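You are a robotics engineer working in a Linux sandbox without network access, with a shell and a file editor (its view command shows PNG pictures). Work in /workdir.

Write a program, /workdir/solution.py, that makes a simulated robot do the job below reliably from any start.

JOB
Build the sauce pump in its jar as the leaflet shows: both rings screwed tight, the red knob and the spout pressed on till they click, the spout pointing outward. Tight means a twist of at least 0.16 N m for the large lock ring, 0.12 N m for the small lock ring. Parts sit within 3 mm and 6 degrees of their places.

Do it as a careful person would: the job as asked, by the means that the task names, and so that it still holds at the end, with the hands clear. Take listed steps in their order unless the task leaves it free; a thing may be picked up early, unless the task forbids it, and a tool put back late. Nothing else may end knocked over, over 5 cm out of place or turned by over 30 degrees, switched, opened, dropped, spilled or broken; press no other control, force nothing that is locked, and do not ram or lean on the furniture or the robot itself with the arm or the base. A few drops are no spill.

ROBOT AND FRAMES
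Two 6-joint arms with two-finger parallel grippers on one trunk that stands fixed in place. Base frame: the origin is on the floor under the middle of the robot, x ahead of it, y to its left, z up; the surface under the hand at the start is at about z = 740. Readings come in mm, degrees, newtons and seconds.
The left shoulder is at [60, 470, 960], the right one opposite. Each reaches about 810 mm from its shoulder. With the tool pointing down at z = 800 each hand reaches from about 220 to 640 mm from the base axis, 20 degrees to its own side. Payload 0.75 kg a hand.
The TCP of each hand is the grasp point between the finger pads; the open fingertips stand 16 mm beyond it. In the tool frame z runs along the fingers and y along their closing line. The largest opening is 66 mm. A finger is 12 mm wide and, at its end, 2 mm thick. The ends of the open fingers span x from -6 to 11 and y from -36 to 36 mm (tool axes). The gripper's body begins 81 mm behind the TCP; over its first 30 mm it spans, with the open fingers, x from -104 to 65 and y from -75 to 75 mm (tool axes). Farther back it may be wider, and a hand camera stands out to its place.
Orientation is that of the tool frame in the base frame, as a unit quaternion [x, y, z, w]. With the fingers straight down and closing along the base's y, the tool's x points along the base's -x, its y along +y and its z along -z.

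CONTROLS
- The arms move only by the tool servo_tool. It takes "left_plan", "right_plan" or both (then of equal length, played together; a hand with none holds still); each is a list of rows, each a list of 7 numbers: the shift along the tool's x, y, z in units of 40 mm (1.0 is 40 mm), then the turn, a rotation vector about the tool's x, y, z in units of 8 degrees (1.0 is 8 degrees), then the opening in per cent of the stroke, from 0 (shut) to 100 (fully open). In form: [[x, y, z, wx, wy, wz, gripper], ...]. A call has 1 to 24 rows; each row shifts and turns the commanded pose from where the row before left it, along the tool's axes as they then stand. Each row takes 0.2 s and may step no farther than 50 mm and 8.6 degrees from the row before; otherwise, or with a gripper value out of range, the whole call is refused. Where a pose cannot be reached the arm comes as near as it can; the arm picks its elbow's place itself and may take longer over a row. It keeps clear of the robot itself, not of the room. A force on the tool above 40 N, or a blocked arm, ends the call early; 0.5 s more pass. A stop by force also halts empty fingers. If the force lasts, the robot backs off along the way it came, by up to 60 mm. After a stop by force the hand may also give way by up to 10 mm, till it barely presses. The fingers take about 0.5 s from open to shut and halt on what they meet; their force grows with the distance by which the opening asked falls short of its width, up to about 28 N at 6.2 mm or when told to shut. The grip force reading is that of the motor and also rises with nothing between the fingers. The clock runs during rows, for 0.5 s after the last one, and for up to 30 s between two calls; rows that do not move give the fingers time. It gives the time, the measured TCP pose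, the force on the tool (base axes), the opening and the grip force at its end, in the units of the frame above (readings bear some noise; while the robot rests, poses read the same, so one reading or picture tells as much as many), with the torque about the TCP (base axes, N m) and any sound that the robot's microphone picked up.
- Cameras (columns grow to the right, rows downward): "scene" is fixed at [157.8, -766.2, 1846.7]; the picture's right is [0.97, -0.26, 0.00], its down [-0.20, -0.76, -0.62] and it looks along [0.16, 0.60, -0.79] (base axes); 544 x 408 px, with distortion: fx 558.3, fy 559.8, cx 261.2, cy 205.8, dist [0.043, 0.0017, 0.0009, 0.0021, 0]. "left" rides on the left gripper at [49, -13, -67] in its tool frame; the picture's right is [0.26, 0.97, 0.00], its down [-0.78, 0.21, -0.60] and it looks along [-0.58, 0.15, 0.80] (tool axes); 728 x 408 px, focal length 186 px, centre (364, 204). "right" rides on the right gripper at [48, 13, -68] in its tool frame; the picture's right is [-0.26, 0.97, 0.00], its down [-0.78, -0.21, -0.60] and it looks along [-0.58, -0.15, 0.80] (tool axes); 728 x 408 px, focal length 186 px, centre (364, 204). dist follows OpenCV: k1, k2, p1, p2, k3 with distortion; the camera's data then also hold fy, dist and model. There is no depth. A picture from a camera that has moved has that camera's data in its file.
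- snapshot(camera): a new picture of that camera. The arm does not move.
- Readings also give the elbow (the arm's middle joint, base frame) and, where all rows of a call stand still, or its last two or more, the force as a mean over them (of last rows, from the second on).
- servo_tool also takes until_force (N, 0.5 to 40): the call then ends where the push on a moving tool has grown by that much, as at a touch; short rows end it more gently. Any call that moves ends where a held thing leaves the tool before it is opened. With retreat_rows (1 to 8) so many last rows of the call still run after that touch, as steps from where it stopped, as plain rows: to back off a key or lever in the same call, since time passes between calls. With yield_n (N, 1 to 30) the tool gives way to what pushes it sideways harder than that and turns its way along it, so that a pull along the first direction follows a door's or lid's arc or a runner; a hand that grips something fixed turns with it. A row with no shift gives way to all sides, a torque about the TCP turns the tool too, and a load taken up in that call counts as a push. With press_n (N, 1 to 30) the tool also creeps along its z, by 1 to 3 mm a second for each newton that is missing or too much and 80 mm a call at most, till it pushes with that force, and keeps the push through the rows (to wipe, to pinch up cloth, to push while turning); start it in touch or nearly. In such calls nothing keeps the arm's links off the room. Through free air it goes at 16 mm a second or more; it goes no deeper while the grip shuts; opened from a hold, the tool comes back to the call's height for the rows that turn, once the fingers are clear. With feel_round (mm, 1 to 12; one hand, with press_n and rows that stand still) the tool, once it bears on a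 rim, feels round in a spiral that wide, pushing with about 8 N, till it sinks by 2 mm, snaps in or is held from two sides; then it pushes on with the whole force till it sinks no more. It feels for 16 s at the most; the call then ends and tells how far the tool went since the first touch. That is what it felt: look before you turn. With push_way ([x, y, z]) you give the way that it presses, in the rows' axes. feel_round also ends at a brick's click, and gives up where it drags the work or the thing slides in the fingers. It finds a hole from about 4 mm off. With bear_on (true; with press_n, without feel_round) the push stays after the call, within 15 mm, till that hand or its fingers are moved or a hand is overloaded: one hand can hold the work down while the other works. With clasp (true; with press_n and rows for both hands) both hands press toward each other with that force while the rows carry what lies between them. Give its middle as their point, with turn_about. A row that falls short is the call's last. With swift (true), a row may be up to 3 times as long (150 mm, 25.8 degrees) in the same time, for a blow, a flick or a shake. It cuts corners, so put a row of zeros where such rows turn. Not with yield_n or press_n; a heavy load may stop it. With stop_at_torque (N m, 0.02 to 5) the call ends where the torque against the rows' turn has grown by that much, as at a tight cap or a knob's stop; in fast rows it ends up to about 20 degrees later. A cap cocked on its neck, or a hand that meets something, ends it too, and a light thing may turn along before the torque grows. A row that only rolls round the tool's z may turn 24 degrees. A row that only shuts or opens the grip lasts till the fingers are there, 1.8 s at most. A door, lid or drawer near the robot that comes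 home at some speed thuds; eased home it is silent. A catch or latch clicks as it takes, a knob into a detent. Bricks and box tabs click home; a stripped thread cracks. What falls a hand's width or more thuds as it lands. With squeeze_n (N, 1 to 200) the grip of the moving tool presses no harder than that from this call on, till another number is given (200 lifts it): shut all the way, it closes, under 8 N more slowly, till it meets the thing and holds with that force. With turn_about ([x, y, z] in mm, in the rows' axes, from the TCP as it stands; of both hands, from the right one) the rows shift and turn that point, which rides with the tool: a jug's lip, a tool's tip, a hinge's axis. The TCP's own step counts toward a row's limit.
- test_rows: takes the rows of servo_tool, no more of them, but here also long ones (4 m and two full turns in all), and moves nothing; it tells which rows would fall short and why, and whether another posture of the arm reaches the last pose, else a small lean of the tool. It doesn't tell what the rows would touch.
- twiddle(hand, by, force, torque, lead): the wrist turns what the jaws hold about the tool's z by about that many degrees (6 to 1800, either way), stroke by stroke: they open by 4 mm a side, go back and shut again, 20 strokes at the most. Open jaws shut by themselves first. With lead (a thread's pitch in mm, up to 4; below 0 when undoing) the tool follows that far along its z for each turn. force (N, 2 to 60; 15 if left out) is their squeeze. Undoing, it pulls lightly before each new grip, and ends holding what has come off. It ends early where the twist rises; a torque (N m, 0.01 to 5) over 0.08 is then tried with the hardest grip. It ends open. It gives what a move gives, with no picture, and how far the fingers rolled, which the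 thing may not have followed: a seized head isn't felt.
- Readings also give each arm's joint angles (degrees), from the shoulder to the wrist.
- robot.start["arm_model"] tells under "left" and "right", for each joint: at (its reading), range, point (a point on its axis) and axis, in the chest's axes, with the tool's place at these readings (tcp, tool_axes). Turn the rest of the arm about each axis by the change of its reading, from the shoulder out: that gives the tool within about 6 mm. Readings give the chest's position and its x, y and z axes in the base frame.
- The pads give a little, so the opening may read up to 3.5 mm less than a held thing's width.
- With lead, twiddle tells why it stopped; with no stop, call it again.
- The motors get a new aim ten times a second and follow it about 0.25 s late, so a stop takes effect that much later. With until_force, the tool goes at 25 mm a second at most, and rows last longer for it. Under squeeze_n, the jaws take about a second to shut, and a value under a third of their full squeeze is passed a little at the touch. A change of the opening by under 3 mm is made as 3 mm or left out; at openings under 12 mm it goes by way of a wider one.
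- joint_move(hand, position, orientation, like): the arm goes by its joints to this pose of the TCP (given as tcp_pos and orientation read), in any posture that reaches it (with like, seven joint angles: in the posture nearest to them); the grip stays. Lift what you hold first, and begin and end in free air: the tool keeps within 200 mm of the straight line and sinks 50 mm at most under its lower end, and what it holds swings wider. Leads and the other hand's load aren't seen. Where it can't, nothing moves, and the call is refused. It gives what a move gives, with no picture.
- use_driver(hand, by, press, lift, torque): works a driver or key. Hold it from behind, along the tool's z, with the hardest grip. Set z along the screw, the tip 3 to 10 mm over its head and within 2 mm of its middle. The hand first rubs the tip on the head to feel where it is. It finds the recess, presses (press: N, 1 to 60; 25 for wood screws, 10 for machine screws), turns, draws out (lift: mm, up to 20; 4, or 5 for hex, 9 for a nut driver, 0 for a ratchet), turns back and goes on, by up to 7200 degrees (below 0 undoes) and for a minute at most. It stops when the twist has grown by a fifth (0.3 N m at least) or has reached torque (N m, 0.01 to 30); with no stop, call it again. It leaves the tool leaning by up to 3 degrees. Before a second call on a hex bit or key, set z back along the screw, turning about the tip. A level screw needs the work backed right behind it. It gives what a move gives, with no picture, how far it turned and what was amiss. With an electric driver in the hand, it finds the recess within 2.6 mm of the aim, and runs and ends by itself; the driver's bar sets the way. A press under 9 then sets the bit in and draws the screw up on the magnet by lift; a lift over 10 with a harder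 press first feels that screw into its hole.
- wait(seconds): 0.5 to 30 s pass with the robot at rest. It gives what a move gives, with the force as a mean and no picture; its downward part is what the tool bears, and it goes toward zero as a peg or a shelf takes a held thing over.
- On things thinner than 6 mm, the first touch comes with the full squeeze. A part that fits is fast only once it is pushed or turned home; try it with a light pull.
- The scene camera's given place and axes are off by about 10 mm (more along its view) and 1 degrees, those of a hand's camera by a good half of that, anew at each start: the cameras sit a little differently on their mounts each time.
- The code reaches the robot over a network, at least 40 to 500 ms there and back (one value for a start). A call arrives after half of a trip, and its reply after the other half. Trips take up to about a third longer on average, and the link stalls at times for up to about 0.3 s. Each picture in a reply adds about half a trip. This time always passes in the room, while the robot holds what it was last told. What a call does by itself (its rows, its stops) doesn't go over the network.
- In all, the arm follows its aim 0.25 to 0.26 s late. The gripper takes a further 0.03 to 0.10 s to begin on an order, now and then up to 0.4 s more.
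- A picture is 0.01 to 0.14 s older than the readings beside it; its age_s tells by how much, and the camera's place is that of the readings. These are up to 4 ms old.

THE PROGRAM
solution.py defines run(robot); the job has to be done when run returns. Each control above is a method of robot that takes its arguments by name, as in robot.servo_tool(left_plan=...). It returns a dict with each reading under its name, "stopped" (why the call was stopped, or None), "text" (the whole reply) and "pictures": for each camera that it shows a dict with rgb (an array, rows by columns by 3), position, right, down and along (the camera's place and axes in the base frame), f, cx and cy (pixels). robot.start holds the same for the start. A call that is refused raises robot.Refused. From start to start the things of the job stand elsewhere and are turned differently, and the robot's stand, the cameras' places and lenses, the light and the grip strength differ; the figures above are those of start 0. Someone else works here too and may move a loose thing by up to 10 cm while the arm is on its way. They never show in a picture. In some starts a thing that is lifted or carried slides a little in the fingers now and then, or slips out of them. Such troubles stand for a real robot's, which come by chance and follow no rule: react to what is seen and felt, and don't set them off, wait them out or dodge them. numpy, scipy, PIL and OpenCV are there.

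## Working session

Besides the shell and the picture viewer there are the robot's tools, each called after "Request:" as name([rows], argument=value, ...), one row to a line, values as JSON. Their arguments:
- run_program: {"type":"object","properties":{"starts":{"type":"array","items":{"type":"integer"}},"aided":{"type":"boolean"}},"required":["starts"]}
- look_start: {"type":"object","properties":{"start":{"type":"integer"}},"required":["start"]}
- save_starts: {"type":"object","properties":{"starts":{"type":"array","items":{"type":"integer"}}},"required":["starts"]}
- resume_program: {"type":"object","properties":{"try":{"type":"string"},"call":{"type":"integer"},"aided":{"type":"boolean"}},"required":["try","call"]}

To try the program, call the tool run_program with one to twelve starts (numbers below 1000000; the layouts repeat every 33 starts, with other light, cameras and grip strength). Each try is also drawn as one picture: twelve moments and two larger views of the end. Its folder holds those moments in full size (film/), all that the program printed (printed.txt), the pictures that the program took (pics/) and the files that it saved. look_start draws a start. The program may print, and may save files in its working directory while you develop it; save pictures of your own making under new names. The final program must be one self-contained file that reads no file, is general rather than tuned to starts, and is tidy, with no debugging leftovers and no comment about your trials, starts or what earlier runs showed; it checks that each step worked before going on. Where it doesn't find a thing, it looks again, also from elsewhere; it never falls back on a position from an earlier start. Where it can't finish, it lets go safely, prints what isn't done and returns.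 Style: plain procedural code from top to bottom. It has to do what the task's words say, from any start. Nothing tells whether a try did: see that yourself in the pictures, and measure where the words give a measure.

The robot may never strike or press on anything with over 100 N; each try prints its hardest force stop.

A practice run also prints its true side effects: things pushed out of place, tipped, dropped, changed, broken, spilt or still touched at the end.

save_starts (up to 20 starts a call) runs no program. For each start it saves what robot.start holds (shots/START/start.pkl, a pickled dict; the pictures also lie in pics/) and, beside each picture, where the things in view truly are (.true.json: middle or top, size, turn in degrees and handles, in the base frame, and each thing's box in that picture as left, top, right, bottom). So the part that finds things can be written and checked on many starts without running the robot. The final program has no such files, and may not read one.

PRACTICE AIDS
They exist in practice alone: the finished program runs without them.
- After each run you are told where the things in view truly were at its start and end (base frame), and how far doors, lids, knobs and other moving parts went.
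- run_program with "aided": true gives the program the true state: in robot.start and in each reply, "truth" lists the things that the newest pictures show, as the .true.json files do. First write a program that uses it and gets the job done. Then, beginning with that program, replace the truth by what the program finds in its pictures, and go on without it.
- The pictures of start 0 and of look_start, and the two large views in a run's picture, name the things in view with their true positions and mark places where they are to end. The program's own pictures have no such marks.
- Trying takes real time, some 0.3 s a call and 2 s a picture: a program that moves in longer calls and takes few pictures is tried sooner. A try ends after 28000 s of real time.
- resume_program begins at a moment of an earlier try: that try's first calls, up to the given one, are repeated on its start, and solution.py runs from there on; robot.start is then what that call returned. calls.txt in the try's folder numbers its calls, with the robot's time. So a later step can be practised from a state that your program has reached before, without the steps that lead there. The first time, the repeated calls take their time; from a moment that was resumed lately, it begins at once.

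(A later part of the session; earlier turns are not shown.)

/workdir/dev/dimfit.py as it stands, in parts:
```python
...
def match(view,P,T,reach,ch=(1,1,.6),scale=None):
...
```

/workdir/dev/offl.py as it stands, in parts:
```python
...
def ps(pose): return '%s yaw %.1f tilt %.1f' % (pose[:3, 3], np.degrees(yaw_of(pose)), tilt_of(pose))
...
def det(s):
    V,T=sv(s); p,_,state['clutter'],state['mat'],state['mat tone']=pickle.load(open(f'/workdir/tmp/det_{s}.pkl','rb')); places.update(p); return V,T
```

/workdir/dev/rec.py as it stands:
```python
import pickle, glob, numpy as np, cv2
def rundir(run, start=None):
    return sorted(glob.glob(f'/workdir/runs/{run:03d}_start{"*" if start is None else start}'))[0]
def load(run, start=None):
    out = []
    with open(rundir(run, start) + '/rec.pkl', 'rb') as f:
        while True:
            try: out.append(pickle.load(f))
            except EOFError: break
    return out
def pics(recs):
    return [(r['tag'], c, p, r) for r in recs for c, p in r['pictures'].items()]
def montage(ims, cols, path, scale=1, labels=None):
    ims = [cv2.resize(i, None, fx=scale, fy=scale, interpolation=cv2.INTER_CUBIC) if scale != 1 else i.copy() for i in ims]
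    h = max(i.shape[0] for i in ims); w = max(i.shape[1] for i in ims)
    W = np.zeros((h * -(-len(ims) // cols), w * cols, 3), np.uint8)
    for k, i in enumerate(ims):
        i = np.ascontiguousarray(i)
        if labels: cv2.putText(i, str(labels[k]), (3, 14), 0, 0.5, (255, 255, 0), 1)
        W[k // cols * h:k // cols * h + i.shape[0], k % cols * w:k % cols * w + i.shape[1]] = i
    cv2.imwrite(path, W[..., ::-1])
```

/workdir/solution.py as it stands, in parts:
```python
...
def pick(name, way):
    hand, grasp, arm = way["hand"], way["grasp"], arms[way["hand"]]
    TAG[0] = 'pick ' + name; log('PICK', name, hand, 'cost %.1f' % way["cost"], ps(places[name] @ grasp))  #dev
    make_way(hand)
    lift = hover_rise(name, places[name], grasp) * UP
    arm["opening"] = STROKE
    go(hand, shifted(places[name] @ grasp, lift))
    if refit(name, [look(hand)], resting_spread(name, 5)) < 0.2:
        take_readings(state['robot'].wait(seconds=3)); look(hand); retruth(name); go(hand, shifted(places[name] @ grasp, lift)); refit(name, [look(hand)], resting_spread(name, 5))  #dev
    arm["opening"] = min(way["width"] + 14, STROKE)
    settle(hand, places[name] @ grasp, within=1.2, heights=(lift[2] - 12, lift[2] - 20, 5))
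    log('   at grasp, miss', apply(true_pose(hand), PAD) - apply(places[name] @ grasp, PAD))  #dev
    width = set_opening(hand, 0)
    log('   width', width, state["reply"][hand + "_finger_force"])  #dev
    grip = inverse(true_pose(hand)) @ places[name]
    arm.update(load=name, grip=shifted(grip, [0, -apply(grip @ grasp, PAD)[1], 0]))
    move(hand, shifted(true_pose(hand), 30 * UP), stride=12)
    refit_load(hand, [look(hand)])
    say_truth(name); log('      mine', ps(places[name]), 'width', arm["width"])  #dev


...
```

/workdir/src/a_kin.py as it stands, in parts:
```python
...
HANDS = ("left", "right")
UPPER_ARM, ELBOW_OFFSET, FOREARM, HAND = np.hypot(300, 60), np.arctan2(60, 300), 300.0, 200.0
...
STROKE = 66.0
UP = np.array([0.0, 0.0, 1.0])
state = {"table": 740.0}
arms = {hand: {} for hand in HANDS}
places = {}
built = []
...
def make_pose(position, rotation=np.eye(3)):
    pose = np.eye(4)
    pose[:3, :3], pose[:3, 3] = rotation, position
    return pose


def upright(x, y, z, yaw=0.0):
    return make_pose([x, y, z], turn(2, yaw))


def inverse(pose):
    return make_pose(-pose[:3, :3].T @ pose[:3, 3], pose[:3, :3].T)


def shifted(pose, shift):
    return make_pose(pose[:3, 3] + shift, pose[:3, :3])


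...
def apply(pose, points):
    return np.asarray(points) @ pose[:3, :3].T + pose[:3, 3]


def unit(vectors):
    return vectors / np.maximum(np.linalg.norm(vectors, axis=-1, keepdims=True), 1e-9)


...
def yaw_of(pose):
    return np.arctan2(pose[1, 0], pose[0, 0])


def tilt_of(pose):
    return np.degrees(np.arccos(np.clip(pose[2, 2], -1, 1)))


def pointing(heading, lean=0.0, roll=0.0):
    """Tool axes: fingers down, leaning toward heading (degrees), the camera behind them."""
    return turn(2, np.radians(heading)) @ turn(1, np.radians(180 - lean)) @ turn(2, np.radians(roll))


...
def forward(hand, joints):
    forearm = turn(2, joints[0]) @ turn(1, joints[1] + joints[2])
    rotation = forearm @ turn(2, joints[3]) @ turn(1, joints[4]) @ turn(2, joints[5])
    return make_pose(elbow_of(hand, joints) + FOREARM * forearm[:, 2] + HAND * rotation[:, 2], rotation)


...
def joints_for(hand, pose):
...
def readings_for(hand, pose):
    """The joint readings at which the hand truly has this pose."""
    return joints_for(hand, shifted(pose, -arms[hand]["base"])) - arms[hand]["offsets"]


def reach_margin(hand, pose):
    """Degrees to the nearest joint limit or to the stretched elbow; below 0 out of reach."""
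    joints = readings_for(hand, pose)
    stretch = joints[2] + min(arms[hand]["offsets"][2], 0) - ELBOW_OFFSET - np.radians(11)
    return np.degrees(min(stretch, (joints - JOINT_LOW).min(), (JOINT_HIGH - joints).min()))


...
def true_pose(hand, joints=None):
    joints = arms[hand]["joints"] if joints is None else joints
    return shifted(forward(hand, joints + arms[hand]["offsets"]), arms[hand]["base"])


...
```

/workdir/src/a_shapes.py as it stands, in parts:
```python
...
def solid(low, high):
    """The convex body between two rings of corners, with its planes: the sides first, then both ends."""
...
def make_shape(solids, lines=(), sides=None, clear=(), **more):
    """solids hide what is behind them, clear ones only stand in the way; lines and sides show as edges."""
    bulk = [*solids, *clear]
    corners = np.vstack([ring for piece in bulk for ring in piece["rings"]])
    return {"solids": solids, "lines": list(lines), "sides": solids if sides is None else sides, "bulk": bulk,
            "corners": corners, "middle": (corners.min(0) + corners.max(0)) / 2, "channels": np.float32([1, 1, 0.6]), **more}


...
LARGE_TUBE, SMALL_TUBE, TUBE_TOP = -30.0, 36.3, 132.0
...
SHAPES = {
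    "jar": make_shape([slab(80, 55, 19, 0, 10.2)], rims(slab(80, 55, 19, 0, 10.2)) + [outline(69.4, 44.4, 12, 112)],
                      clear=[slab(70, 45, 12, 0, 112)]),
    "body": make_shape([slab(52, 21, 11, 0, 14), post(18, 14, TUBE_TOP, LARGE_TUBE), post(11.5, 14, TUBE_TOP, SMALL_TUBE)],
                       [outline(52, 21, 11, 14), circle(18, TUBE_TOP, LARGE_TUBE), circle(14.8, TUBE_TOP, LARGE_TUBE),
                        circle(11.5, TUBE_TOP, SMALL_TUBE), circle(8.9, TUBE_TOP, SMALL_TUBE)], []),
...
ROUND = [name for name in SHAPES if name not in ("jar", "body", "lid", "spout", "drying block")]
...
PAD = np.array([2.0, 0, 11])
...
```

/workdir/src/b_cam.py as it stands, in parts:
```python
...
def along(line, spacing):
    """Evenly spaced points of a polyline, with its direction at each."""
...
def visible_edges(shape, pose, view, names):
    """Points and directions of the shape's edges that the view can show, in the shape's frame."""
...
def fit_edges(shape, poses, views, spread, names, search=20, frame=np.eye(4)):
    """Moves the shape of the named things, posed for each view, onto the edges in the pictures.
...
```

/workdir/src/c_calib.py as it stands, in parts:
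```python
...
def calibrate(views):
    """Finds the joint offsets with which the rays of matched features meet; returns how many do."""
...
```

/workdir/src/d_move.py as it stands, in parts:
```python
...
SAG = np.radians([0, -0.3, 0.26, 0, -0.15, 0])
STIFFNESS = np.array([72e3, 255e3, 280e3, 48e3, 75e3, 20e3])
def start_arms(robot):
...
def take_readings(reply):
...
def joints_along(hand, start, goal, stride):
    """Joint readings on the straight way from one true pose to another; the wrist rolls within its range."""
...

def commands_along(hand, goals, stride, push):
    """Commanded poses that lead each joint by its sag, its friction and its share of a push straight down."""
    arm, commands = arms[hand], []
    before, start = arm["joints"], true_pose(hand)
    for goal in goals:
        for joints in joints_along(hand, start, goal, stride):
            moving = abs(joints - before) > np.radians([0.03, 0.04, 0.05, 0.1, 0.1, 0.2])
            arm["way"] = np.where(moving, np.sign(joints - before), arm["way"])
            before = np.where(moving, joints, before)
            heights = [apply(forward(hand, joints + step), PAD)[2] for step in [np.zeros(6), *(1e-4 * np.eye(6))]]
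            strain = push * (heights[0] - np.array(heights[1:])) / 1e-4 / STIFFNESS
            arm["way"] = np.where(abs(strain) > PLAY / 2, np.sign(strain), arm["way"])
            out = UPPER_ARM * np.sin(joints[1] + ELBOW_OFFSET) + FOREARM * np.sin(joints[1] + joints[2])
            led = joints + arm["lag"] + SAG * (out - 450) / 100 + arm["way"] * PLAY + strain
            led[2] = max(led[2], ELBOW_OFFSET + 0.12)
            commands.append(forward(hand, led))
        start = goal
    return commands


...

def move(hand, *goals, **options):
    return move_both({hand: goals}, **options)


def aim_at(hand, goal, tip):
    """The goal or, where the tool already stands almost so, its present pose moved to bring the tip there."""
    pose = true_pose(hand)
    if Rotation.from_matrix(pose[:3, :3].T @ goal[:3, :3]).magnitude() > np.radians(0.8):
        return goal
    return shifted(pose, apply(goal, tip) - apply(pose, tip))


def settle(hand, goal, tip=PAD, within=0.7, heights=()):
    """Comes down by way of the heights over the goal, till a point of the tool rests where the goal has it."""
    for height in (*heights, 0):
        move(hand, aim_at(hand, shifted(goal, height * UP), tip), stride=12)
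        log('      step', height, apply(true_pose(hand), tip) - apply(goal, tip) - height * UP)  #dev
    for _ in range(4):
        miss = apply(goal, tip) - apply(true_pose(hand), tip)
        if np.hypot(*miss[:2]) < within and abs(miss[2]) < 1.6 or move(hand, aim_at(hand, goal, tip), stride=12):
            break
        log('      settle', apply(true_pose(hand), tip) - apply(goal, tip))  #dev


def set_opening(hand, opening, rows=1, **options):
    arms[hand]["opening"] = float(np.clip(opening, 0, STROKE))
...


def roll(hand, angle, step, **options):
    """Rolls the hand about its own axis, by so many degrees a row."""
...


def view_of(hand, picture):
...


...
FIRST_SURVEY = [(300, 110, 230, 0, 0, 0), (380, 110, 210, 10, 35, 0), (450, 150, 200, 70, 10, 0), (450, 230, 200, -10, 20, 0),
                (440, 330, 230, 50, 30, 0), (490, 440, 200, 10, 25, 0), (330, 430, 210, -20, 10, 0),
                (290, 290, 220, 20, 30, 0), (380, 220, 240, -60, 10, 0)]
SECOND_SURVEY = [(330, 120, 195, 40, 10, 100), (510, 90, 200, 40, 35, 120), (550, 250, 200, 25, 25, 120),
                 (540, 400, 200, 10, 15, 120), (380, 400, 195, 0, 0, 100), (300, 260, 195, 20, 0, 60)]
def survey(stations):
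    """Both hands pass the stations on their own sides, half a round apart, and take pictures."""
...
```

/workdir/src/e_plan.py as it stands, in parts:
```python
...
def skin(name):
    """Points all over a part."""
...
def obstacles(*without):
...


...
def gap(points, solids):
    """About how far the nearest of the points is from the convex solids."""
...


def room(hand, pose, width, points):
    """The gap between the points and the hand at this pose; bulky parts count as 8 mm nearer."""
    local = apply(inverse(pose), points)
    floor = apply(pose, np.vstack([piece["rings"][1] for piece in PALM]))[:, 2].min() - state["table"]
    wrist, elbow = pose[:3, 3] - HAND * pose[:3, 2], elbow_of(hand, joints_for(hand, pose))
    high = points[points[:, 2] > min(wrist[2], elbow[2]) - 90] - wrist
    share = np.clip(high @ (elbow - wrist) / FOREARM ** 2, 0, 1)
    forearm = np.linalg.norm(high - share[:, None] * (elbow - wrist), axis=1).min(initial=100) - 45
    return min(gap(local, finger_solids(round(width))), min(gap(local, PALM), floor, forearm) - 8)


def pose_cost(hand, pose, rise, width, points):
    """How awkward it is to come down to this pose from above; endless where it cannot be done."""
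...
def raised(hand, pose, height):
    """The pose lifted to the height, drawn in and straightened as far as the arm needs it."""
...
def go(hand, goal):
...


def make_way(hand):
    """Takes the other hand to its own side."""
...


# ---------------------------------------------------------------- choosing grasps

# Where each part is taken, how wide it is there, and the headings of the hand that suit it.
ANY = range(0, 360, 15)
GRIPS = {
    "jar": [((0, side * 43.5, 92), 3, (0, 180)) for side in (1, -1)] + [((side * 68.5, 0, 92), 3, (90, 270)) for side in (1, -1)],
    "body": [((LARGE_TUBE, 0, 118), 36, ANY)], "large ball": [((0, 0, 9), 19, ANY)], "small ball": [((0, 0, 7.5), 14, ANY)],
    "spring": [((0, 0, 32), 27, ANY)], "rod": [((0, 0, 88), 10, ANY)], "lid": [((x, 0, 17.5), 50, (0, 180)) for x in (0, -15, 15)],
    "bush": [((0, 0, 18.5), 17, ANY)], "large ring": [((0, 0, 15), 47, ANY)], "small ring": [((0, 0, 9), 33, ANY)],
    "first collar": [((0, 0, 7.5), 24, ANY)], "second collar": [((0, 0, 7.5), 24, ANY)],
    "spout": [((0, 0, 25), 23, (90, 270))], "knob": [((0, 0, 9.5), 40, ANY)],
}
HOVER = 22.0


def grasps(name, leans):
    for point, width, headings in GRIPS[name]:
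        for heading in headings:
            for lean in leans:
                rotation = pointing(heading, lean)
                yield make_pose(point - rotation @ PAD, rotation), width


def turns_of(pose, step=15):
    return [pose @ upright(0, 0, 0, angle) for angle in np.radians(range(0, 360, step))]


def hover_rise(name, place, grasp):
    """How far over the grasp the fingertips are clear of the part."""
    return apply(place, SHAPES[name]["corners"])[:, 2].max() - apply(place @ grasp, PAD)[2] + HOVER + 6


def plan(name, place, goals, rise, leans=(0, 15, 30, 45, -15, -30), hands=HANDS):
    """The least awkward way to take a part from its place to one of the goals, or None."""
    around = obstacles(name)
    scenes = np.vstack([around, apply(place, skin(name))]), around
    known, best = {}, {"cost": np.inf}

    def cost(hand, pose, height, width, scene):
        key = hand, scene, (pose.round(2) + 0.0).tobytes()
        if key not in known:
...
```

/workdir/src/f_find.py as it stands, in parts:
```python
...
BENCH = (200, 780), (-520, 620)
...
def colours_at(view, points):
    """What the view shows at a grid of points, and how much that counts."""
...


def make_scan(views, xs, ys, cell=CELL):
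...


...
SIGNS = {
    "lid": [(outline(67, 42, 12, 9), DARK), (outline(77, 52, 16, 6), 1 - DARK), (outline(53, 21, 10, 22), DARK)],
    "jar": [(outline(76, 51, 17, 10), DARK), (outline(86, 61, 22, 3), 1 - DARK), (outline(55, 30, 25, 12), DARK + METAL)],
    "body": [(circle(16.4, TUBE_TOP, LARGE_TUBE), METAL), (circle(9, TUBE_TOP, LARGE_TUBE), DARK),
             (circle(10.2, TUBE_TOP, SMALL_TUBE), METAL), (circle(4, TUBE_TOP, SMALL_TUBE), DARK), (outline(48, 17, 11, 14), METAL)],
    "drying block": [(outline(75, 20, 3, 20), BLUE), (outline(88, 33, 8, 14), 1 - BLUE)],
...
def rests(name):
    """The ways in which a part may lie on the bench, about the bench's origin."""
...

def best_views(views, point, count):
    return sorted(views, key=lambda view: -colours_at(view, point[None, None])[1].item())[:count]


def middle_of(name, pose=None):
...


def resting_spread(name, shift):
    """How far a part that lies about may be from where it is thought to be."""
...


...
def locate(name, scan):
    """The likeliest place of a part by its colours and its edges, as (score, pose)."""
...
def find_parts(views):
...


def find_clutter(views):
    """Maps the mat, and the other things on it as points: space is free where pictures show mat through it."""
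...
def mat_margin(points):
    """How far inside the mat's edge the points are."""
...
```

```bash
cd /workdir && cat tmp/prep2.txt | awk '{printf "%s | ", $0}' && python3 - <<'E'
s=open('src/d_move.py').read()
a=s.index('def commands_along'); b=s.index('def move(hand')
s=s[:a]+'''def commands_along(hand, goals, stride, force):
    """Commanded poses that lead each joint by its sag, its friction and its share of the force to be exerted."""
    arm, commands = arms[hand], []
    before, start = arm["joints"], true_pose(hand)
    for goal in goals:
        for joints in joints_along(hand, start, goal, stride):
            moving = abs(joints - before) > np.radians([0.03, 0.04, 0.05, 0.1, 0.1, 0.2])
            arm["way"] = np.where(moving, np.sign(joints - before), arm["way"])
            before = np.where(moving, joints, before)
            work = np.array([apply(forward(hand, joints + step), PAD) @ force for step in [np.zeros(6), *(1e-4 * np.eye(6))]])
            strain = (work[1:] - work[0]) / 1e-4 / STIFFNESS
            arm["way"] = np.where((abs(strain) > PLAY / 2) & (stride > 0) & ~(moving & any(force[:2])), np.sign(strain), arm["way"])
            out = UPPER_ARM * np.sin(joints[1] + ELBOW_OFFSET) + FOREARM * np.sin(joints[1] + joints[2])
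            led = joints + arm["lag"] + SAG * (out - 450) / 100 + arm["way"] * PLAY + strain
            led[2] = max(led[2], ELBOW_OFFSET + 0.12)
            commands.append(forward(hand, led))
        start = goal
    return commands


def move_both(goals, stride=40.0, force=None, **options):
    """Moves the hands through true poses, {hand: [pose, ...]}, in touch with a force or in free air, where it learns their sag."""
    commands = {hand: commands_along(hand, poses, stride, 0 * UP if force is None else force) for hand, poses in goals.items()}
    stopped = send({hand: poses + poses[-1:] for hand, poses in commands.items()}, **options)
    if force is None and not stopped:
        for hand, poses in goals.items():
            miss = np.clip(readings_for(hand, poses[-1]) - arms[hand]["joints"], -0.02, 0.02)
            arms[hand]["lag"] = np.clip(arms[hand]["lag"] + 0.7 * miss, -0.035, 0.035)
    return stopped


'''.replace(" & (stride > 0)","")+s[b:]
s=s.replace('''        log('      step', height, apply(true_pose(hand), tip) - apply(goal, tip) - height * UP)  #dev
''','').replace('''        log('      settle', apply(true_pose(hand), tip) - apply(goal, tip))  #dev
''','''    log('      settled', _, apply(true_pose(hand), tip) - apply(goal, tip))  #dev
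''')
open('src/d_move.py','w').write(s)

e=open('src/e_plan.py').read()
e=e.replace('''    local = apply(inverse(pose), points)
    floor''','''    local = apply(inverse(pose), points[(abs(points - pose[:3, 3]) < 270).all(1)])
    floor''')
a=e.index('# ---------------------------------------------------------------- choosing grasps')
e=e[:a]+'''# ---------------------------------------------------------------- choosing grasps

# How each part is taken: at which points, its width there, the height of what lies under the fingertips,
# and the headings and leans of the hand, all in the part's own frame.
ANY, LEANS = range(0, 360, 15), (0, 15, 30, 40, 48, -15, -30, -45)
GRIPS = {
    "body": ([(LARGE_TUBE, 0, 118)], 36, 14, ANY, LEANS),
    "large ball": ([(0, 0, 9)], 19, 0, ANY, LEANS),
    "small ball": ([(0, 0, 7.5)], 14, 0, ANY, LEANS),
    "spring": ([(0, 0, 34)], 27, 0, ANY, LEANS),
    "rod": ([(0, 0, 88)], 10, 10, ANY, LEANS),
    "lid": ([(x, 0, 17.5) for x in (0, -15, 15)], 50, 9, (0, 180), LEANS),
    "bush": ([(0, 0, 18.5)], 17, 10.7, ANY, LEANS),
    "large ring": ([(0, 0, 15)], 47, 0, ANY, LEANS),
    "small ring": ([(0, 0, 9)], 33, 0, ANY, LEANS),
    "first collar": ([(0, 0, 7.5)], 24, 0, ANY, LEANS),
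    "second collar": ([(0, 0, 7.5)], 24, 0, ANY, LEANS),
    "spout": ([(0, 0, 24)], 23, 0, (90, 270, 60, 120, 240, 300), [side * lean for side in (1, -1) for lean in range(0, 131, 10)]),
    "knob": ([(0, 0, 9.5)], 40, 0, ANY, LEANS),
}
HOVER = 22.0


def grasps(name):
    points, _, floor, headings, leans = GRIPS[name]
    for x, y, z in points:
        for heading in headings:
            for lean in leans:
                rotation = pointing(heading, lean)
                yield make_pose([x, y, max(z, floor + 6.5 + 0.07 * abs(lean))] - rotation @ PAD, rotation)


def turns_of(pose, angles=ANY):
    return [shifted(upright(0, 0, 0, angle) @ make_pose([0, 0, 0], pose[:3, :3]), pose[:3, 3]) for angle in np.radians(angles)]


def lean_of(tool):
    return 180 - tilt_of(tool)


def hover_rise(name, place, grasp):
    """How far over the grasp the fingertips are clear of the part."""
    return apply(place, SHAPES[name]["corners"])[:, 2].max() - apply(place @ grasp, PAD)[2] + HOVER + 6


def plan(name, place, goals, rise, hands=HANDS):
    """The least awkward way to take a part from its place and bring it down by the rise to one of the goals, or None."""
    around, width = obstacles(name), GRIPS[name][1]
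    scene = np.vstack([around, apply(place, skin(name))])
    known, best = {}, {"cost": np.inf}
    for hand in hands:
        for grasp in grasps(name):
            tool = place @ grasp
            if abs(tool[2, 1]) > 0.3 or lean_of(tool) > 55 or (lean_of(tool) / 32) ** 2 > best["cost"]:
                continue
            taking = (lean_of(tool) / 32) ** 2 + pose_cost(hand, tool, hover_rise(name, place, grasp), min(width + 14, STROKE), scene)
            for goal in goals if taking < best["cost"] else []:
                key = hand, ((goal @ grasp).round(1) + 0.0).tobytes()
                if key not in known:
                    known[key] = (lean_of(goal @ grasp) / 32) ** 2 + pose_cost(hand, goal @ grasp, rise + HOVER, width + 9, around)
                if taking + known[key] < best["cost"]:
                    best = {"cost": taking + known[key], "hand": hand, "grasp": grasp, "goal": goal}
    return best if "hand" in best else None
'''
open('src/e_plan.py','w').write(e)

f=open('src/f_find.py').read()
f=f.replace('''def best_views(''','''def match(name, pose, views):
    """How well the views show the part's colours at this pose."""
    score = 1
    for points, colour in SIGNS[name]:
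        found = [colours_at(view, apply(pose, points)[None]) for view in views]
        score *= (sum((shown @ colour * weight).sum() for shown, weight in found) + 0.007) / (sum(f[1].sum() for f in found) + 0.01)
    return score ** (2 / len(SIGNS[name]))


def best_views(''')
open('src/f_find.py','w').write(f)
E
cat > src/g_hand.py <<'E'
# ---------------------------------------------------------------- checking by sight

def refit(name, views, spread, search=14):
    """Corrects the place of a part from pictures; returns the share of its edges that were found."""
    correction, share, count = fit_edges(SHAPES[name], [places[name]] * len(views), views, spread, [name], search)
    places[name] = places[name] @ correction
    log('   refit', name, ps(places[name]), 'moved', correction[:3, 3], 'share %.2f n %d' % (share, count))  #dev
    return share


def refit_load(hand, view, search=14):
    """Corrects how the load sits between the fingers."""
    arm, name = arms[hand], arms[hand]["load"]
    frame = inverse(arm["grip"]) @ make_pose(PAD)
    correction, share, count = fit_edges(SHAPES[name], [view["tool"] @ arm["grip"]], [view], [2.5, 0.7, 2, 0.015, 0.05, 0.02],
                                         [name], search, frame)
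    c = inverse(frame) @ correction @ frame  #dev
    log('   in hand', name, c[:3, 3], np.degrees(Rotation.from_matrix(c[:3, :3]).as_rotvec()), 'share %.2f n %d' % (share, count))  #dev
    arm["grip"] = arm["grip"] @ correction
    places[name] = true_pose(hand) @ arm["grip"]
    view["things"][name] = places[name], SHAPES[name]["solids"]


def sighted(hand, name):
    """Looks at a part; returns how far it was from its known place, endless if it is not seen near there."""
    before, views = places[name], [look(hand)]
    share, colour = refit(name, views, resting_spread(name, 4)), match(name, places[name], views)
    log('   sighted', name, 'share %.2f colour %.2f' % (share, colour)); say_truth(name)  #dev
    if share < 0.15 or colour < 0.3 or share * colour < 0.1:
        places[name] = before
        return np.inf
    corners = SHAPES[name]["corners"]
    return np.linalg.norm(apply(places[name], corners) - apply(before, corners), axis=1).max()


def nearest_hand(point):
    return min(HANDS, key=lambda hand: np.linalg.norm(point - arms[hand]["shoulder"]))


def view_from(hand, point, height, heading, lean):
    """Takes a picture from over the point, or from as near to that as there is room."""
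    points = obstacles()
    for more in range(0, 130, 20):
        pose = raised(hand, make_pose([*point[:2], state["table"]], pointing(heading, lean)), state["table"] + height + more)
        if room(hand, pose, STROKE, points) > 25:
            break
    arms[hand]["opening"] = STROKE
    go(hand, pose)
    return look(hand)


def search(name):
    """Finds a part that is not where it was: close by at first, then all over the bench."""
    last = middle_of(name)
    hand = nearest_hand(last)
    outward = unit((last - arms[hand]["shoulder"]) * [1, 1, 0])
    heading = np.degrees(np.arctan2(outward[1], outward[0]))
    TAG[0] = 'search ' + name; log('SEARCH', name, last)  #dev
    make_way(hand)
    views = [view_from(hand, last - back * outward + aside * np.cross(UP, outward), 165, heading + swing, 22)
             for back, aside, swing in ((110, 0, 0), (50, 70, -35), (50, -70, 35), (0, 0, 0))]
    del places[name]
    for view in views:
        del view["things"][name]
    score, pose = locate(name, make_scan(views, last[0] + [-140, 140], last[1] + [-140, 140]))
    log('   found', score, ps(pose)); say_truth(name)  #dev
    if score < 0.17:
        for hand, side in zip(HANDS, (1, -1)):
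            make_way(hand)
            views += [view_from(hand, [x, side * y], height, -side * heading, lean) for x, y, height, heading, lean, _ in FIRST_SURVEY]
        score, pose = locate(name, make_scan(views, *BENCH))
        log('   found', score, ps(pose)); say_truth(name)  #dev
    places[name] = pose
    if score < 0.12:
        raise RuntimeError("the %s is not to be seen" % name)


# ---------------------------------------------------------------- taking and setting down

def reach_for(hand, name, grasp, opening):
    """Brings the open fingers round a part; False if it has moved and the grasp has to be chosen anew."""
    rise = hover_rise(name, places[name], grasp)
    make_way(hand)
    arms[hand]["opening"] = STROKE
    go(hand, shifted(places[name] @ grasp, rise * UP))
    for k in range(4):
        moved = sighted(hand, name)
        if moved == np.inf:
            search(name)
        if moved > 14:
            return False
        if k and moved < 2.5:
            arms[hand]["opening"] = min(opening, STROKE)
            settle(hand, places[name] @ grasp, within=1.2, heights=(rise - 18, 5))
            return True
        move(hand, shifted(places[name] @ grasp, (rise - 8) * UP), stride=12)
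    return False


def back_off(hand, height):
    """Draws the open fingers back along themselves, then up."""
    pose = true_pose(hand) @ make_pose([0, 0, -min(height, 45 if lean_of(true_pose(hand)) > 45 else 0)])
    move(hand, pose, raised(hand, pose, true_pose(hand)[2, 3] + height), stride=15)


def holds(hand):
    arm = arms[hand]
    if not -4.5 < arm["width"] - GRIPS[arm["load"]][1] < 3:
        raise RuntimeError("the %s is not in the fingers" % arm["load"])


def grip(hand, name, grasp):
    set_opening(hand, 0, squeeze_n=200)
    held = inverse(true_pose(hand)) @ places[name]
    arms[hand].update(load=name, grip=shifted(held, [0, -apply(held @ grasp, PAD)[1], 0]))
    log('   width', arms[hand]["width"], state["reply"][hand + "_finger_force"])  #dev
    holds(hand)


def pick(name, way):
    hand = way["hand"]
    TAG[0] = 'pick ' + name; log('PICK', name, hand, 'cost %.1f' % way["cost"], ps(places[name] @ way["grasp"]))  #dev
    if not reach_for(hand, name, way["grasp"], GRIPS[name][1] + 14):
        return False
    grip(hand, name, way["grasp"])
    move(hand, shifted(true_pose(hand), 26 * UP), stride=12)
    holds(hand)
    refit_load(hand, look(hand))
    return True


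def tool_for(hand, pose):
    return pose @ inverse(arms[hand]["grip"])


def let_go(hand):
    name, arms[hand]["load"] = arms[hand]["load"], None
    set_opening(hand, arms[hand]["width"] + 11, rows=2)
    back_off(hand, max(apply(places[name], SHAPES[name]["corners"])[:, 2].max() - true_pose(hand)[2, 3], 0) + 40)


def set_down(hand, goal):
    name = arms[hand]["load"]
    TAG[0] = 'park ' + name; log('PARK', name, ps(goal))  #dev
    go(hand, tool_for(hand, shifted(goal, 24 * UP)))
    holds(hand)
    refit_load(hand, look(hand))
    for height in (13, 5):
        move(hand, tool_for(hand, shifted(goal, height * UP)), stride=10)
    move(hand, tool_for(hand, shifted(goal, -UP)), stride=5, force=-UP)
    log('   set', ps(places[name]), arms[hand]["force"])  #dev
    let_go(hand)
    places[name] = make_pose([*places[name][:2, 3], goal[2, 3]], goal[:3, :3])
    sighted(hand, name)


def free_spots(name, keep_out, hands):
    """Resting poses for the part on the open mat, in easy reach of the hands, the best first."""
    spots = make_scan([], (240, 620), (-480, 480), 15)["grid"].reshape(-1, 3)
    rest = shifted(rests(name)[int(name == "spout" and places[name][2, 1] < 0) * 60], 0 * UP)
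    radius = np.linalg.norm((apply(rest, SHAPES[name]["corners"]) - middle_of(name, rest))[:, :2], axis=1).max()
    points = np.vstack([obstacles(name), keep_out])
    tall = points[points[:, 2] > state["table"] + 70]
    free, roomy = (cKDTree(cloud[:, :2]).query(spots[:, :2])[0] - radius for cloud in (points, tall))
    reach = np.max([np.linalg.norm((spots - arms[hand]["shoulder"])[:, :2], axis=1) for hand in hands], 0)
    cost = 60 / free.clip(1, 60) + 200 / roomy.clip(1, 110) + (reach / 560) ** 8 + (260 / reach) ** 6
    cost += np.linalg.norm(spots - places[name][:3, 3], axis=1) / 500
    cost[(free < 16) | (mat_margin(spots) < radius + 12)] = np.inf
    while cost.min() < np.inf:
        spot = spots[cost.argmin()]
        yield [shifted(pose, spot - middle_of(name, pose) * [1, 1, 0]) for pose in turns_of(rest)]
        cost[np.linalg.norm(spots - spot, axis=1) < 45] = np.inf
E
cat > src/h_jar.py <<'E'
# ---------------------------------------------------------------- bringing the jar within reach

# A hand that points straight down works this far from its shoulder.
UPRIGHT_REACH = 548.0


def shoulder_distances(points):
    return np.array([np.linalg.norm((points - arms[hand]["shoulder"])[..., :2], axis=-1) for hand in HANDS])


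def station_cost(jar):
    """How awkward the building is with the jar here; endless if a ring could not be turned."""
    tubes = shoulder_distances(apply(jar, [[SMALL_TUBE, 0, 0], [-SMALL_TUBE, 0, 0]])).min(0).max()
    if tubes > UPRIGHT_REACH or mat_margin(apply(jar, SHAPES["jar"]["lines"][0])).min() < 0:
        return np.inf
    return (tubes / 545) ** 16 + (shoulder_distances(jar[:3, 3]).max() / 600) ** 10


def track_of(shift):
    """The space that the jar's base sweeps, in the jar's frame."""
    base = SHAPES["jar"]["lines"][0][:, :2]
    corners = np.vstack([base, base + (shift @ places["jar"][:3, :3])[:2]])
    corners = corners[ConvexHull(corners).vertices]
    return solid(*(np.column_stack([corners, np.full(len(corners), z)]) for z in (-50.0, 300.0)))


def in_the_way(shift):
    """The things that the jar would come too near to when it slides by the shift."""
    local, names = inverse(places["jar"]), []
    clouds = {"clutter": state["clutter"], **{name: apply(pose, skin(name)[::3]) for name, pose in places.items() if name != "jar"}}
    track, start, end = [track_of(shift)], SHAPES["jar"]["solids"], inverse(shifted(places["jar"], shift))
    for name, cloud in clouds.items():
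        cloud = cloud * [1, 1, 0] + (state["table"] + 5) * UP
        if gap(apply(local, cloud), track) < min(gap(apply(local, cloud), [track_of(0 * UP)]) - 1, 16):
            names.append(name)
        elif name in GRIPS and gap(apply(end, cloud), [track_of(0 * UP)]) < 24:
            names.append(name)
    return names


def pinch_for(shift):
    """A hand and a grasp on the jar's rim, from which the pull runs through the jar's middle."""
    jar, best = places["jar"], (np.inf, None, None)
    way, points = unit(shift @ jar[:3, :3])[:2], obstacles("jar")
    for axis, half, flat in ((0, 68.5, 22), (1, 43.5, 46)):
        aside = way[1 - axis] * half / max(abs(way[axis]), 1e-3)
        point = np.r_[np.roll([np.sign(way[axis]) * half, np.clip(aside, -flat, flat)], axis), 94]
        for hand in HANDS if abs(aside) < flat + 22 else []:
            for heading in (90 - 90 * axis, 270 - 90 * axis):
                for lean in LEANS:
                    grasp = make_pose(point - pointing(heading, lean) @ PAD, pointing(heading, lean))
                    cost = sum(pose_cost(hand, shifted(jar, share * shift) @ grasp, rise, 34, points) for share, rise in ((0, 46), (1, 40)))
                    best = min(best, (cost + (lean / 32) ** 2 + max(abs(aside) - flat, 0) / 6, hand, grasp), key=lambda found: found[0])
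    return best


def choose_station():
    """Where to slide the jar: the shift, the parts to be moved first, the hand and its grasp."""
    jar, options = places["jar"], []
    for spot in make_scan([], (270, 520), (-200, 200), 12)["grid"].reshape(-1, 3):
        shift = (spot - jar[:3, 3]) * [1, 1, 0]
        cost = station_cost(shifted(jar, shift - 10 * unit(shift))) + 0 * station_cost(shifted(jar, shift + 15 * unit(shift)))
        if cost < 12:
            names = in_the_way(shift)
            if all(name in GRIPS for name in names):
                options.append((cost + len(names) + np.linalg.norm(shift) / 150, shift, names))
    for _, shift, names in sorted(options, key=lambda option: option[0]):
        cost, hand, grasp = pinch_for(shift)
        if cost < np.inf:
            return shift, names, hand, grasp
    raise RuntimeError("there is no way to bring the jar within reach")


def park(name, keep_out, hands=None):
    """Moves a part to a free spot that the hands reach; False if there is no way to."""
    hands = hands or [nearest_hand(places[name][:3, 3])]
    for _ in range(4):
        ways = (plan(name, places[name], goals, 4) for goals, _ in zip(free_spots(name, keep_out, hands), range(6)))
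        way = next((way for way in ways if way), None)
        if way is None:
            return False
        if pick(name, way):
            set_down(way["hand"], way["goal"])
            return True
    return False


def slide_jar(hand, grasp, shift):
    """The jar is too heavy to carry: the hand takes part of its weight and draws it along."""
    TAG[0] = 'slide'; log('SLIDE', hand, shift, ps(places["jar"] @ grasp))  #dev
    if not reach_for(hand, "jar", grasp, 30):
        return
    if set_opening(hand, 0, squeeze_n=200) < 8:
        start, force = true_pose(hand), 9 * UP + 5 * unit(shift)
        for share in np.r_[np.linspace(0, 1, int(np.linalg.norm(shift) / 22) + 2), 1]:
            stopped = move(hand, shifted(start, share * shift), stride=8, force=force)
            miss = start[:3, 3] + share * shift - true_pose(hand)[:3, 3]
            log('   slid %.2f' % share, miss, 'force', force, 'read', arms[hand]["force"], arms[hand]["width"]); look(hand); say_truth('jar')  #dev
            force = force + 0.15 * miss * [1, 1, 0]
            if stopped or np.linalg.norm(miss) > 50 or not 0.8 < arms[hand]["width"] < 10:
                break
        move(hand, make_pose([*true_pose(hand)[:2, 3], start[2, 3]], start[:3, :3]), stride=8, force=0 * UP)
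        places["jar"] = shifted(places["jar"], (true_pose(hand) - start)[:3, 3] * [1, 1, 0])
    set_opening(hand, 26, rows=2)
    back_off(hand, 50)
    search("jar")


def place_jar():
    for _ in range(14):
        if station_cost(places["jar"]) < 5:
            return
        shift, names, hand, grasp = choose_station()
        log('STATION', places["jar"][:3, 3] + shift, names, hand)  #dev
        track = np.vstack([apply(shifted(places["jar"], share * shift), skin("jar")) for share in (0.25, 0.5, 0.75, 1)])
        if not names:
            slide_jar(hand, grasp, shift)
        elif not any(park(name, track) for name in names):
            raise RuntimeError("the way for the jar cannot be cleared")
    raise RuntimeError("the jar is not within reach")
E
cat > src/i_build.py <<'E'
# ---------------------------------------------------------------- building

BODY_IN_JAR, ROD_TOP = 16.0, 197.5
# The steps of the leaflet. For each part, on the pump body: its tube, the heights at which it has to find
# its way in, the height at which it is let go and the height at which it ends.
STEPS = {
    "body": (0, [96], 0, 0),
    "large ball": (LARGE_TUBE, [TUBE_TOP], 131, 14),
    "small ball": (SMALL_TUBE, [TUBE_TOP], 131.5, 14),
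    "spring": (LARGE_TUBE, [TUBE_TOP], 112, 37.5),
    "rod": (LARGE_TUBE, [TUBE_TOP], 84, 82.5),
    "lid": (0, [ROD_TOP, TUBE_TOP - 5], 98, 90),
    "bush": (LARGE_TUBE, [ROD_TOP, TUBE_TOP], 124.7, 124.7),
    "large ring": (LARGE_TUBE, [ROD_TOP, 136], 119, 112),
    "small ring": (SMALL_TUBE, [TUBE_TOP], 119, 112),
    "first collar": (LARGE_TUBE, [ROD_TOP], 148.5, 147.5),
    "second collar": (LARGE_TUBE, [ROD_TOP], 158.8, 157.8),
    "spout": (SMALL_TUBE, [TUBE_TOP], 122, 116),
    "knob": (LARGE_TUBE, [ROD_TOP], 190, 186),
}
TIGHT = {"large ring": 0.16, "small ring": 0.12}
ON_ROD = ("bush", "first collar", "second collar", "knob")


def pump_frame():
    return places["body"] if "body" in built else places["jar"] @ upright(0, 0, BODY_IN_JAR)


def station_of(name, height, yaw=0.0):
    """The pose of a part on its way in; over the rod it follows the rod's top, which has some play."""
    pose = pump_frame() @ upright(STEPS[name][0], 0, height, yaw)
    if name in ON_ROD and height > ROD_TOP - 25:
        pose[:2, 3] = apply(places["rod"], [0, 0, 115])[:2]
    return pose


def height_of(name):
    return places[name][2, 3] - pump_frame()[2, 3]


def pump_shape():
    """The firm parts of what is built as one shape in the pump's frame, and their names."""
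    names = [name for name in built if name in ("body", "lid", "bush", *TIGHT)] or ["jar"]
    joined = {"solids": [], "sides": [], "lines": []}
    for name in names:
        pose = inverse(pump_frame()) @ places[name]
        joined["lines"] += [apply(pose, line) for line in SHAPES[name]["lines"]]
        for key in ("solids", "sides"):
            joined[key] += [solid(*(apply(pose, ring) for ring in piece["rings"])) for piece in SHAPES[name][key]]
    return make_shape(**joined), names


def refit_pump(views, shift):
    """Corrects the place of the jar and of all that is in it; returns the share of edges that were found."""
    frame, (shape, names) = pump_frame(), pump_shape()
    correction, share, count = fit_edges(shape, [frame] * len(views), views, [shift, shift, shift / 3, 0, 0, shift / 150], names,
                                         14 if shift > 1 else 0)
    for name in ["jar", *built]:
        places[name] = frame @ correction @ inverse(frame) @ places[name]
        for view in views:
            view["things"][name] = places[name], SHAPES[name]["solids"]
    log('   pump', ps(pump_frame()), 'moved', correction[:3, 3], 'share %.2f n %d' % (share, count))  #dev
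    return share


def viewpoint(hand, pose):
    """A pose near the given one from which the camera sees the pump past the load."""
    arm, found = arms[hand], [(0, pose)]
    side, points, (shape, names) = unit(pose[:3, 1] * [1, 1, 0]), obstacles(), pump_shape()
    for ahead, aside in ((20, 0), (35, 0), (15, 45), (15, -45), (0, 90), (0, -90)):
        tool = shifted(pose, ahead * np.cross(side, UP) + aside * side + 6 * UP)
        if reach_margin(hand, tool) > 1 and room(hand, tool, arm["width"], points) > 5:
            things = {name: (tool @ arm["grip"] if name == arm["load"] else place, SHAPES[name]["solids"]) for name, place in places.items()}
            view = {**state["view"], "tool": tool, "pose": tool @ arm["mount"], "width": arm["width"], "things": things}
            found.append((len(visible_edges(shape, pump_frame(), view, names)) / (1 + abs(aside) / 70 + ahead / 200), tool))
    return max(found, key=lambda item: item[0])[1]


def feel_in(hand):
    """Lets the hand feel round for the opening under its load."""
    way = true_pose(hand)[:3, :3].T @ -UP
    take_readings(state["robot"].servo_tool(**{hand + "_plan": [[0.0] * 7] * 4}, press_n=7, feel_round=4, push_way=way.tolist()))
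    arms[hand]["command"] = commands_along(hand, [true_pose(hand)], 40, -7 * UP)[-1]


def insert(hand, name, yaw):
    """Brings the held part over its place and lowers it, past each edge on its way, to where it is let go."""
    _, gates, release, _ = STEPS[name]
    TAG[0] = 'put ' + name  #dev
    go(hand, viewpoint(hand, tool_for(hand, station_of(name, gates[0] + HOVER, yaw))))
    views = []
    for shift in (3, 1):
        holds(hand)
        views.append(look(hand))
        refit_load(hand, views[-1])
        if shift > 1 or name not in ("body", "lid"):
            refit_pump(views, shift)
        if name in ON_ROD:
            refit("rod", views, [0.6, 0.6, 0.5, 0.02, 0.02, 0] if name == "bush" else [0.6, 0.6, 0.5, 0.006, 0.006, 0], 8)
        move(hand, tool_for(hand, station_of(name, gates[0] + 11 + 2 * shift, yaw)), stride=15)
    for gate in gates:
        tip = arms[hand]["grip"][:3, 3]
        settle(hand, tool_for(hand, station_of(name, gate + 5, yaw)), tip, 0.6, (4,) if gate == gates[0] else (14, 5))
        say_truth(name, 'body', 'rod'); log('   over gate', gate, ps(places[name]))  #dev
        move(hand, aim_at(hand, tool_for(hand, station_of(name, max(gate - 10, release), yaw)), tip), stride=7, force=0 * UP)
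        log('   past gate', height_of(name), arms[hand]["force"]); look(hand); say_truth(name)  #dev
        if gate - release > 6 and height_of(name) > gate - 3.5:
            feel_in(hand)
            log('   felt', height_of(name), arms[hand]["force"]); look(hand); say_truth(name)  #dev
            if height_of(name) > gate - 3:
                raise RuntimeError("the %s does not go in" % name)
    holds(hand)
    move(hand, aim_at(hand, tool_for(hand, station_of(name, release, yaw)), tip), stride=9, force=-UP)
    if height_of(name) > release + 3:
        press(hand, 4)
    log('   down', height_of(name), arms[hand]["force"]); look(hand); say_truth(name)  #dev


def press(hand, force):
    """Pushes straight down from where the hand is; True if something clicks."""
    move(hand, true_pose(hand), force=-force * UP)
    return bool(state["reply"].get("heard"))


def press_home(hand):
    """Pushes the held part down, harder and harder, till it clicks."""
    start = true_pose(hand)
    for force in (6, 12, 16, 20, 23, 26, 29, 0):
        stopped = move(hand, shifted(start, (true_pose(hand) - start)[2, 3] * UP), force=-force * UP)
        heard = state["reply"].get("heard")
        log('   pushed', force, stopped, heard, height_of(arms[hand]["load"]), arms[hand]["force"])  #dev
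        if heard or stopped:
            move(hand, shifted(start, (true_pose(hand) - start)[2, 3] * UP), force=0 * UP)
            break
    return "snap" in str(heard) or "click" in str(heard)


def seat_error(hand, name):
    """Looks at a part that has been let go in its place; returns how far it stands above where it should end."""
    views = [look(hand)]
    pose = true_pose(hand)
    move(hand, raised(hand, shifted(pose, 45 * unit(np.cross(pose[:3, 1], UP))), pose[2, 3] + 10))
    views.append(look(hand))
    if name == "body":
        refit_pump(views, 2)
        share = refit(name, views, [2, 2, 3, 0.02, 0.02, 0.03])
    else:
        refit_pump(views, 2)
        share = refit(name, views, [0.7, 0.7, 4, 0.015, 0.015, 0 if name in ROUND else 0.01 if name == "lid" else 0.06])
    log('   SEAT', name, '%.1f' % (height_of(name) - STEPS[name][3]), 'tilt %.1f' % tilt_of(places[name])); say_truth(name, 'jar', 'body')  #dev
    return height_of(name) - STEPS[name][3] if share > 0.15 else np.inf


def free_arc(hand, name, point, opening):
    """The hand upright over the point at the start of its widest free turn, and that turn in degrees."""
    points, start = obstacles(name, "body"), make_pose(point, pointing(0))
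    start = start @ upright(0, 0, 0, np.radians(-160) - readings_for(hand, start)[5])
    best, run = (start, 0), 0
    for angle in range(0, 321, 10):
        pose = start @ upright(0, 0, 0, np.radians(angle))
        run = run + 10 if reach_margin(hand, shifted(pose, 30 * UP)) > 0 and room(hand, pose, opening, points) > -3 else 0
        best = max(best, (pose @ upright(0, 0, 0, np.radians(10 - run)), run - 10), key=lambda found: found[1])
    return best


def screw(name):
    """Turns a ring down stroke by stroke until it takes well over the twist that counts as tight."""
    opening, height = GRIPS[name][1] + 10, {"large ring": 142, "small ring": 133}[name]
    hand = nearest_hand(places[name][:3, 3])
    start, arc = free_arc(hand, name, station_of(name, height)[:3, 3], opening)
    TAG[0] = 'screw ' + name; log('SCREW', name, hand, arc)  #dev
    if arc < 60:
        raise RuntimeError("there is no room to turn the %s" % name)
    make_way(hand)
    arms[hand]["opening"] = opening
    go(hand, raised(hand, start, start[2, 3] + (85 if name == "large ring" else 40)))
    move(hand, shifted(start, 35 * UP), stride=15)
    refit_pump([look(hand)], 2)
    start[:3, 3] = station_of(name, height)[:3, 3]
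    turned, stopped = 0, None
    while not stopped and turned < 1700:
        settle(hand, start, 0 * UP, 1.0, () if turned else (20, 6))
        set_opening(hand, 0, squeeze_n=20)
        before, rest = arms[hand]["joints"][5], state["reply"][hand + "_moment"][2]
        stopped = roll(hand, arc, 16, stop_at_torque=1.4 * TIGHT[name])
        turned += np.degrees(arms[hand]["joints"][5] - before)
        log('   stroke', turned, stopped, 'moment', rest, state["reply"][hand + "_moment"], arms[hand]["force"], arms[hand]["width"]); say_truth(name, 'jar')  #dev
        if stopped:  #dev
            for k in range(4): roll(hand, 2, 1); log('   more', np.degrees(arms[hand]["joints"][5] - before), state["reply"][hand + "_moment"])  #dev
        set_opening(hand, opening)
        roll(hand, -np.degrees(arms[hand]["joints"][5] - before), 23)
    back_off(hand, 85 if name == "large ring" else 45)
    if not stopped:
        raise RuntimeError("the %s does not get tight" % name)
    return hand


def press_spout():
    """Takes the loose spout from above, turns it outward and presses it home."""
    goal, points, ways = station_of("spout", height_of("spout")), obstacles("spout"), []
    for hand in HANDS:
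        for heading, lean in [(heading, lean) for heading in (0, 180) for lean in (0, 12, -12, 24, -24)]:
            grasp = make_pose([0, 0, 26] - pointing(heading, lean) @ PAD, pointing(heading, lean))
            cost = sum(pose_cost(hand, pose @ grasp, 60, 37, points) for pose in (places["spout"], goal))
            ways.append((cost + abs(lean) / 5, hand, grasp))
    cost, hand, grasp = min(ways, key=lambda way: way[0])
    TAG[0] = 'press spout'; log('PRESS SPOUT', hand, cost, ps(goal @ grasp))  #dev
    if cost == np.inf:
        raise RuntimeError("the spout cannot be taken from above")
    make_way(hand)
    arms[hand]["opening"] = 50
    go(hand, shifted(places["spout"] @ grasp, 62 * UP))
    views = [look(hand)]
    refit_pump(views, 2)
    refit("spout", views, [1, 1, 1.5, 0.03, 0.03, 0.06])
    settle(hand, places["spout"] @ grasp, within=0.8, heights=(40, 20, 5))
    grip(hand, "spout", grasp)
    refit_load(hand, look(hand))
    move(hand, tool_for(hand, station_of("spout", height_of("spout"))), stride=8, force=-2 * UP)
    clicked = press_home(hand)
    let_go(hand)
    return hand, clicked


def take(name):
    """Picks a part up so that it can go to its place, by way of a free spot if need be; returns the hand and its yaw there."""
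    _, gates, release, _ = STEPS[name]
    angles = ANY if name in ROUND else {"body": (0, 180), "lid": (0,), "spout": range(-75, 76, 15)}[name]
    for _ in range(5):
        goals = turns_of(station_of(name, release), angles)
        way = plan(name, places[name], goals, gates[0] - release)
        if way is None:
            relay(name, goals, gates[0] - release)
        elif pick(name, way):
            return way["hand"], yaw_of(way["goal"]) - yaw_of(pump_frame())
    raise RuntimeError("the %s cannot be picked up" % name)


def relay(name, goals, rise):
    """Sets a part down where, and turned so that, it can be brought to its place."""
    log('RELAY', name)  #dev
    for hands in (HANDS, [nearest_hand(places[name][:3, 3])]):
        for poses, _ in zip(free_spots(name, np.zeros((0, 3)), hands), range(5)):
            if name in ROUND:
                poses = poses if plan(name, poses[0], goals, rise) else []
            else:
                poses = [pose for pose in poses[::2] if plan(name, pose, goals, rise)]
            way = plan(name, places[name], poses, 4) if poses else None
            if way:
                if pick(name, way):
                    set_down(way["hand"], way["goal"])
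                return
    raise RuntimeError("the %s is out of reach" % name)


def install(name):
    hand, yaw = take(name)
    insert(hand, name, yaw)
    clicked = name != "knob" or press_home(hand)
    let_go(hand)
    places[name] = station_of(name, STEPS[name][3] + 6 * (name in ("spout", *TIGHT)), yaw)
    if name in TIGHT:
        seat_error(hand, name)
        checkpoint('loose ' + name)  #dev
        hand = screw(name)
        places[name] = station_of(name, STEPS[name][3])
    if name == "spout":
        checkpoint('loose ' + name)  #dev
        hand, clicked = press_spout()
    if name not in ("large ball", "small ball", "spring"):
        error = seat_error(hand, name)
        if name == "body":
            places[name] = upright(*places[name][:3, 3], yaw_of(places[name]))
        elif name != "rod":
            places[name] = station_of(name, STEPS[name][3])
    built.append(name)
    checkpoint(name)  #dev


def look_round(robot):
    start_arms(robot)
    views = [view_of(hand, robot.start["pictures"][hand]) for hand in HANDS] + survey(FIRST_SURVEY)
    calibrate(views)
    views += survey(SECOND_SURVEY)
    find_parts(views)
    state["table"] = np.median([places[name][2, 3] for name in ROUND])
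    find_clutter(views)
E
cat > dev/sim.py <<'E'
"""kinematic dry run of the whole plan on cached layouts"""
from offl import *
import traceback
cv2.setNumThreads(1)
TAG=['']; LOG=[]; VERB='-v' in sys.argv
def log(*a):
    if a and str(a[0]).split()[0] in ('PICK','PARK','SLIDE','STATION','RELAY','SCREW','PRESS'):
        LOG.append(a)
        if VERB: print(*a)
def say_truth(*a): pass
def checkpoint(*a): pass
PLAY=PLAY*0; SAG=SAG*0; STIFFNESS=STIFFNESS*1e6
def send(commands,**o):
    for h,p in commands.items():
        arms[h]['command']=p[-1]; arms[h]['joints']=joints_for(h,p[-1]); arms[h]['lag']=np.zeros(6)
        if arms[h]['load']: places[arms[h]['load']]=true_pose(h)@arms[h]['grip']
        else: arms[h]['width']=arms[h]['opening'] or 3
    return 'torque' if 'stop_at_torque' in o else None
def look(h): return {'things':{}}
def sighted(h,n): return 0
def holds(h): arms[h]['width']=GRIPS[arms[h]['load']][1]
def refit_load(*a): pass
def refit(*a): return 1
def refit_pump(*a): return 1
def search(n): pass
for s in [int(a) for a in sys.argv[1:] if a.isdigit()]:
    det(s); LOG.clear(); state['reply']={h+k:np.zeros(3) for h in HANDS for k in('_moment','_finger_force')}; state['reply']['heard']='snap'; t=time.time(); err=''
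    for h in HANDS: arms[h]['lag']=np.zeros(6)
    try:
        place_jar()
        for n in STEPS: install(n)
    except Exception as e:
        err='FAIL '+repr(e)+' at '+TAG[0]
        if VERB or not isinstance(e,RuntimeError): traceback.print_exc()
    print(s,'%.0fs'%(time.time()-t),places['jar'][:2,3].round(),'parks',[a[1] for a in LOG if a[0]=='PARK'],'relays',[a[1] for a in LOG if a[0]=='RELAY'],'arcs',[a[3] for a in LOG if a[0]=='SCREW'],
          'hard',[(a[1],a[3][5:]) for a in LOG if a[0]=='PICK' and float(a[3][5:])>17],err,flush=True)
E
python3 dev/sim.py 102 -v
```

```text
102 4s [527.  29.] parks [] relays [] arcs [] hard [] FAIL NameError("name 'TAG' is not defined") at Traceback (most recent call last):
  File "/workdir/dev/sim.py", line 30, in <module>
    place_jar()
    ~~~~~~~~~^^
  File "/workdir/src/h_jar.py", line 118, in place_jar
    elif not any(park(name, track) for name in names):
             ~~~^^^^^^^^^^^^^^^^^^^^^^^^^^^^^^^^^^^^^
  File "/workdir/src/h_jar.py", line 118, in <genexpr>
    elif not any(park(name, track) for name in names):
                 ~~~~^^^^^^^^^^^^^
  File "/workdir/src/h_jar.py", line 82, in park
    if pick(name, way):
       ~~~~^^^^^^^^^^^
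  File "/workdir/src/g_hand.py", line 122, in pick
    TAG[0] = 'pick ' + name; log('PICK', name, hand, 'cost %.1f' % way["cost"], ps(places[name] @ way["grasp"]))  #dev
    ^^^
NameError: name 'TAG' is not defined. Did you mean: 'SAG'?
```

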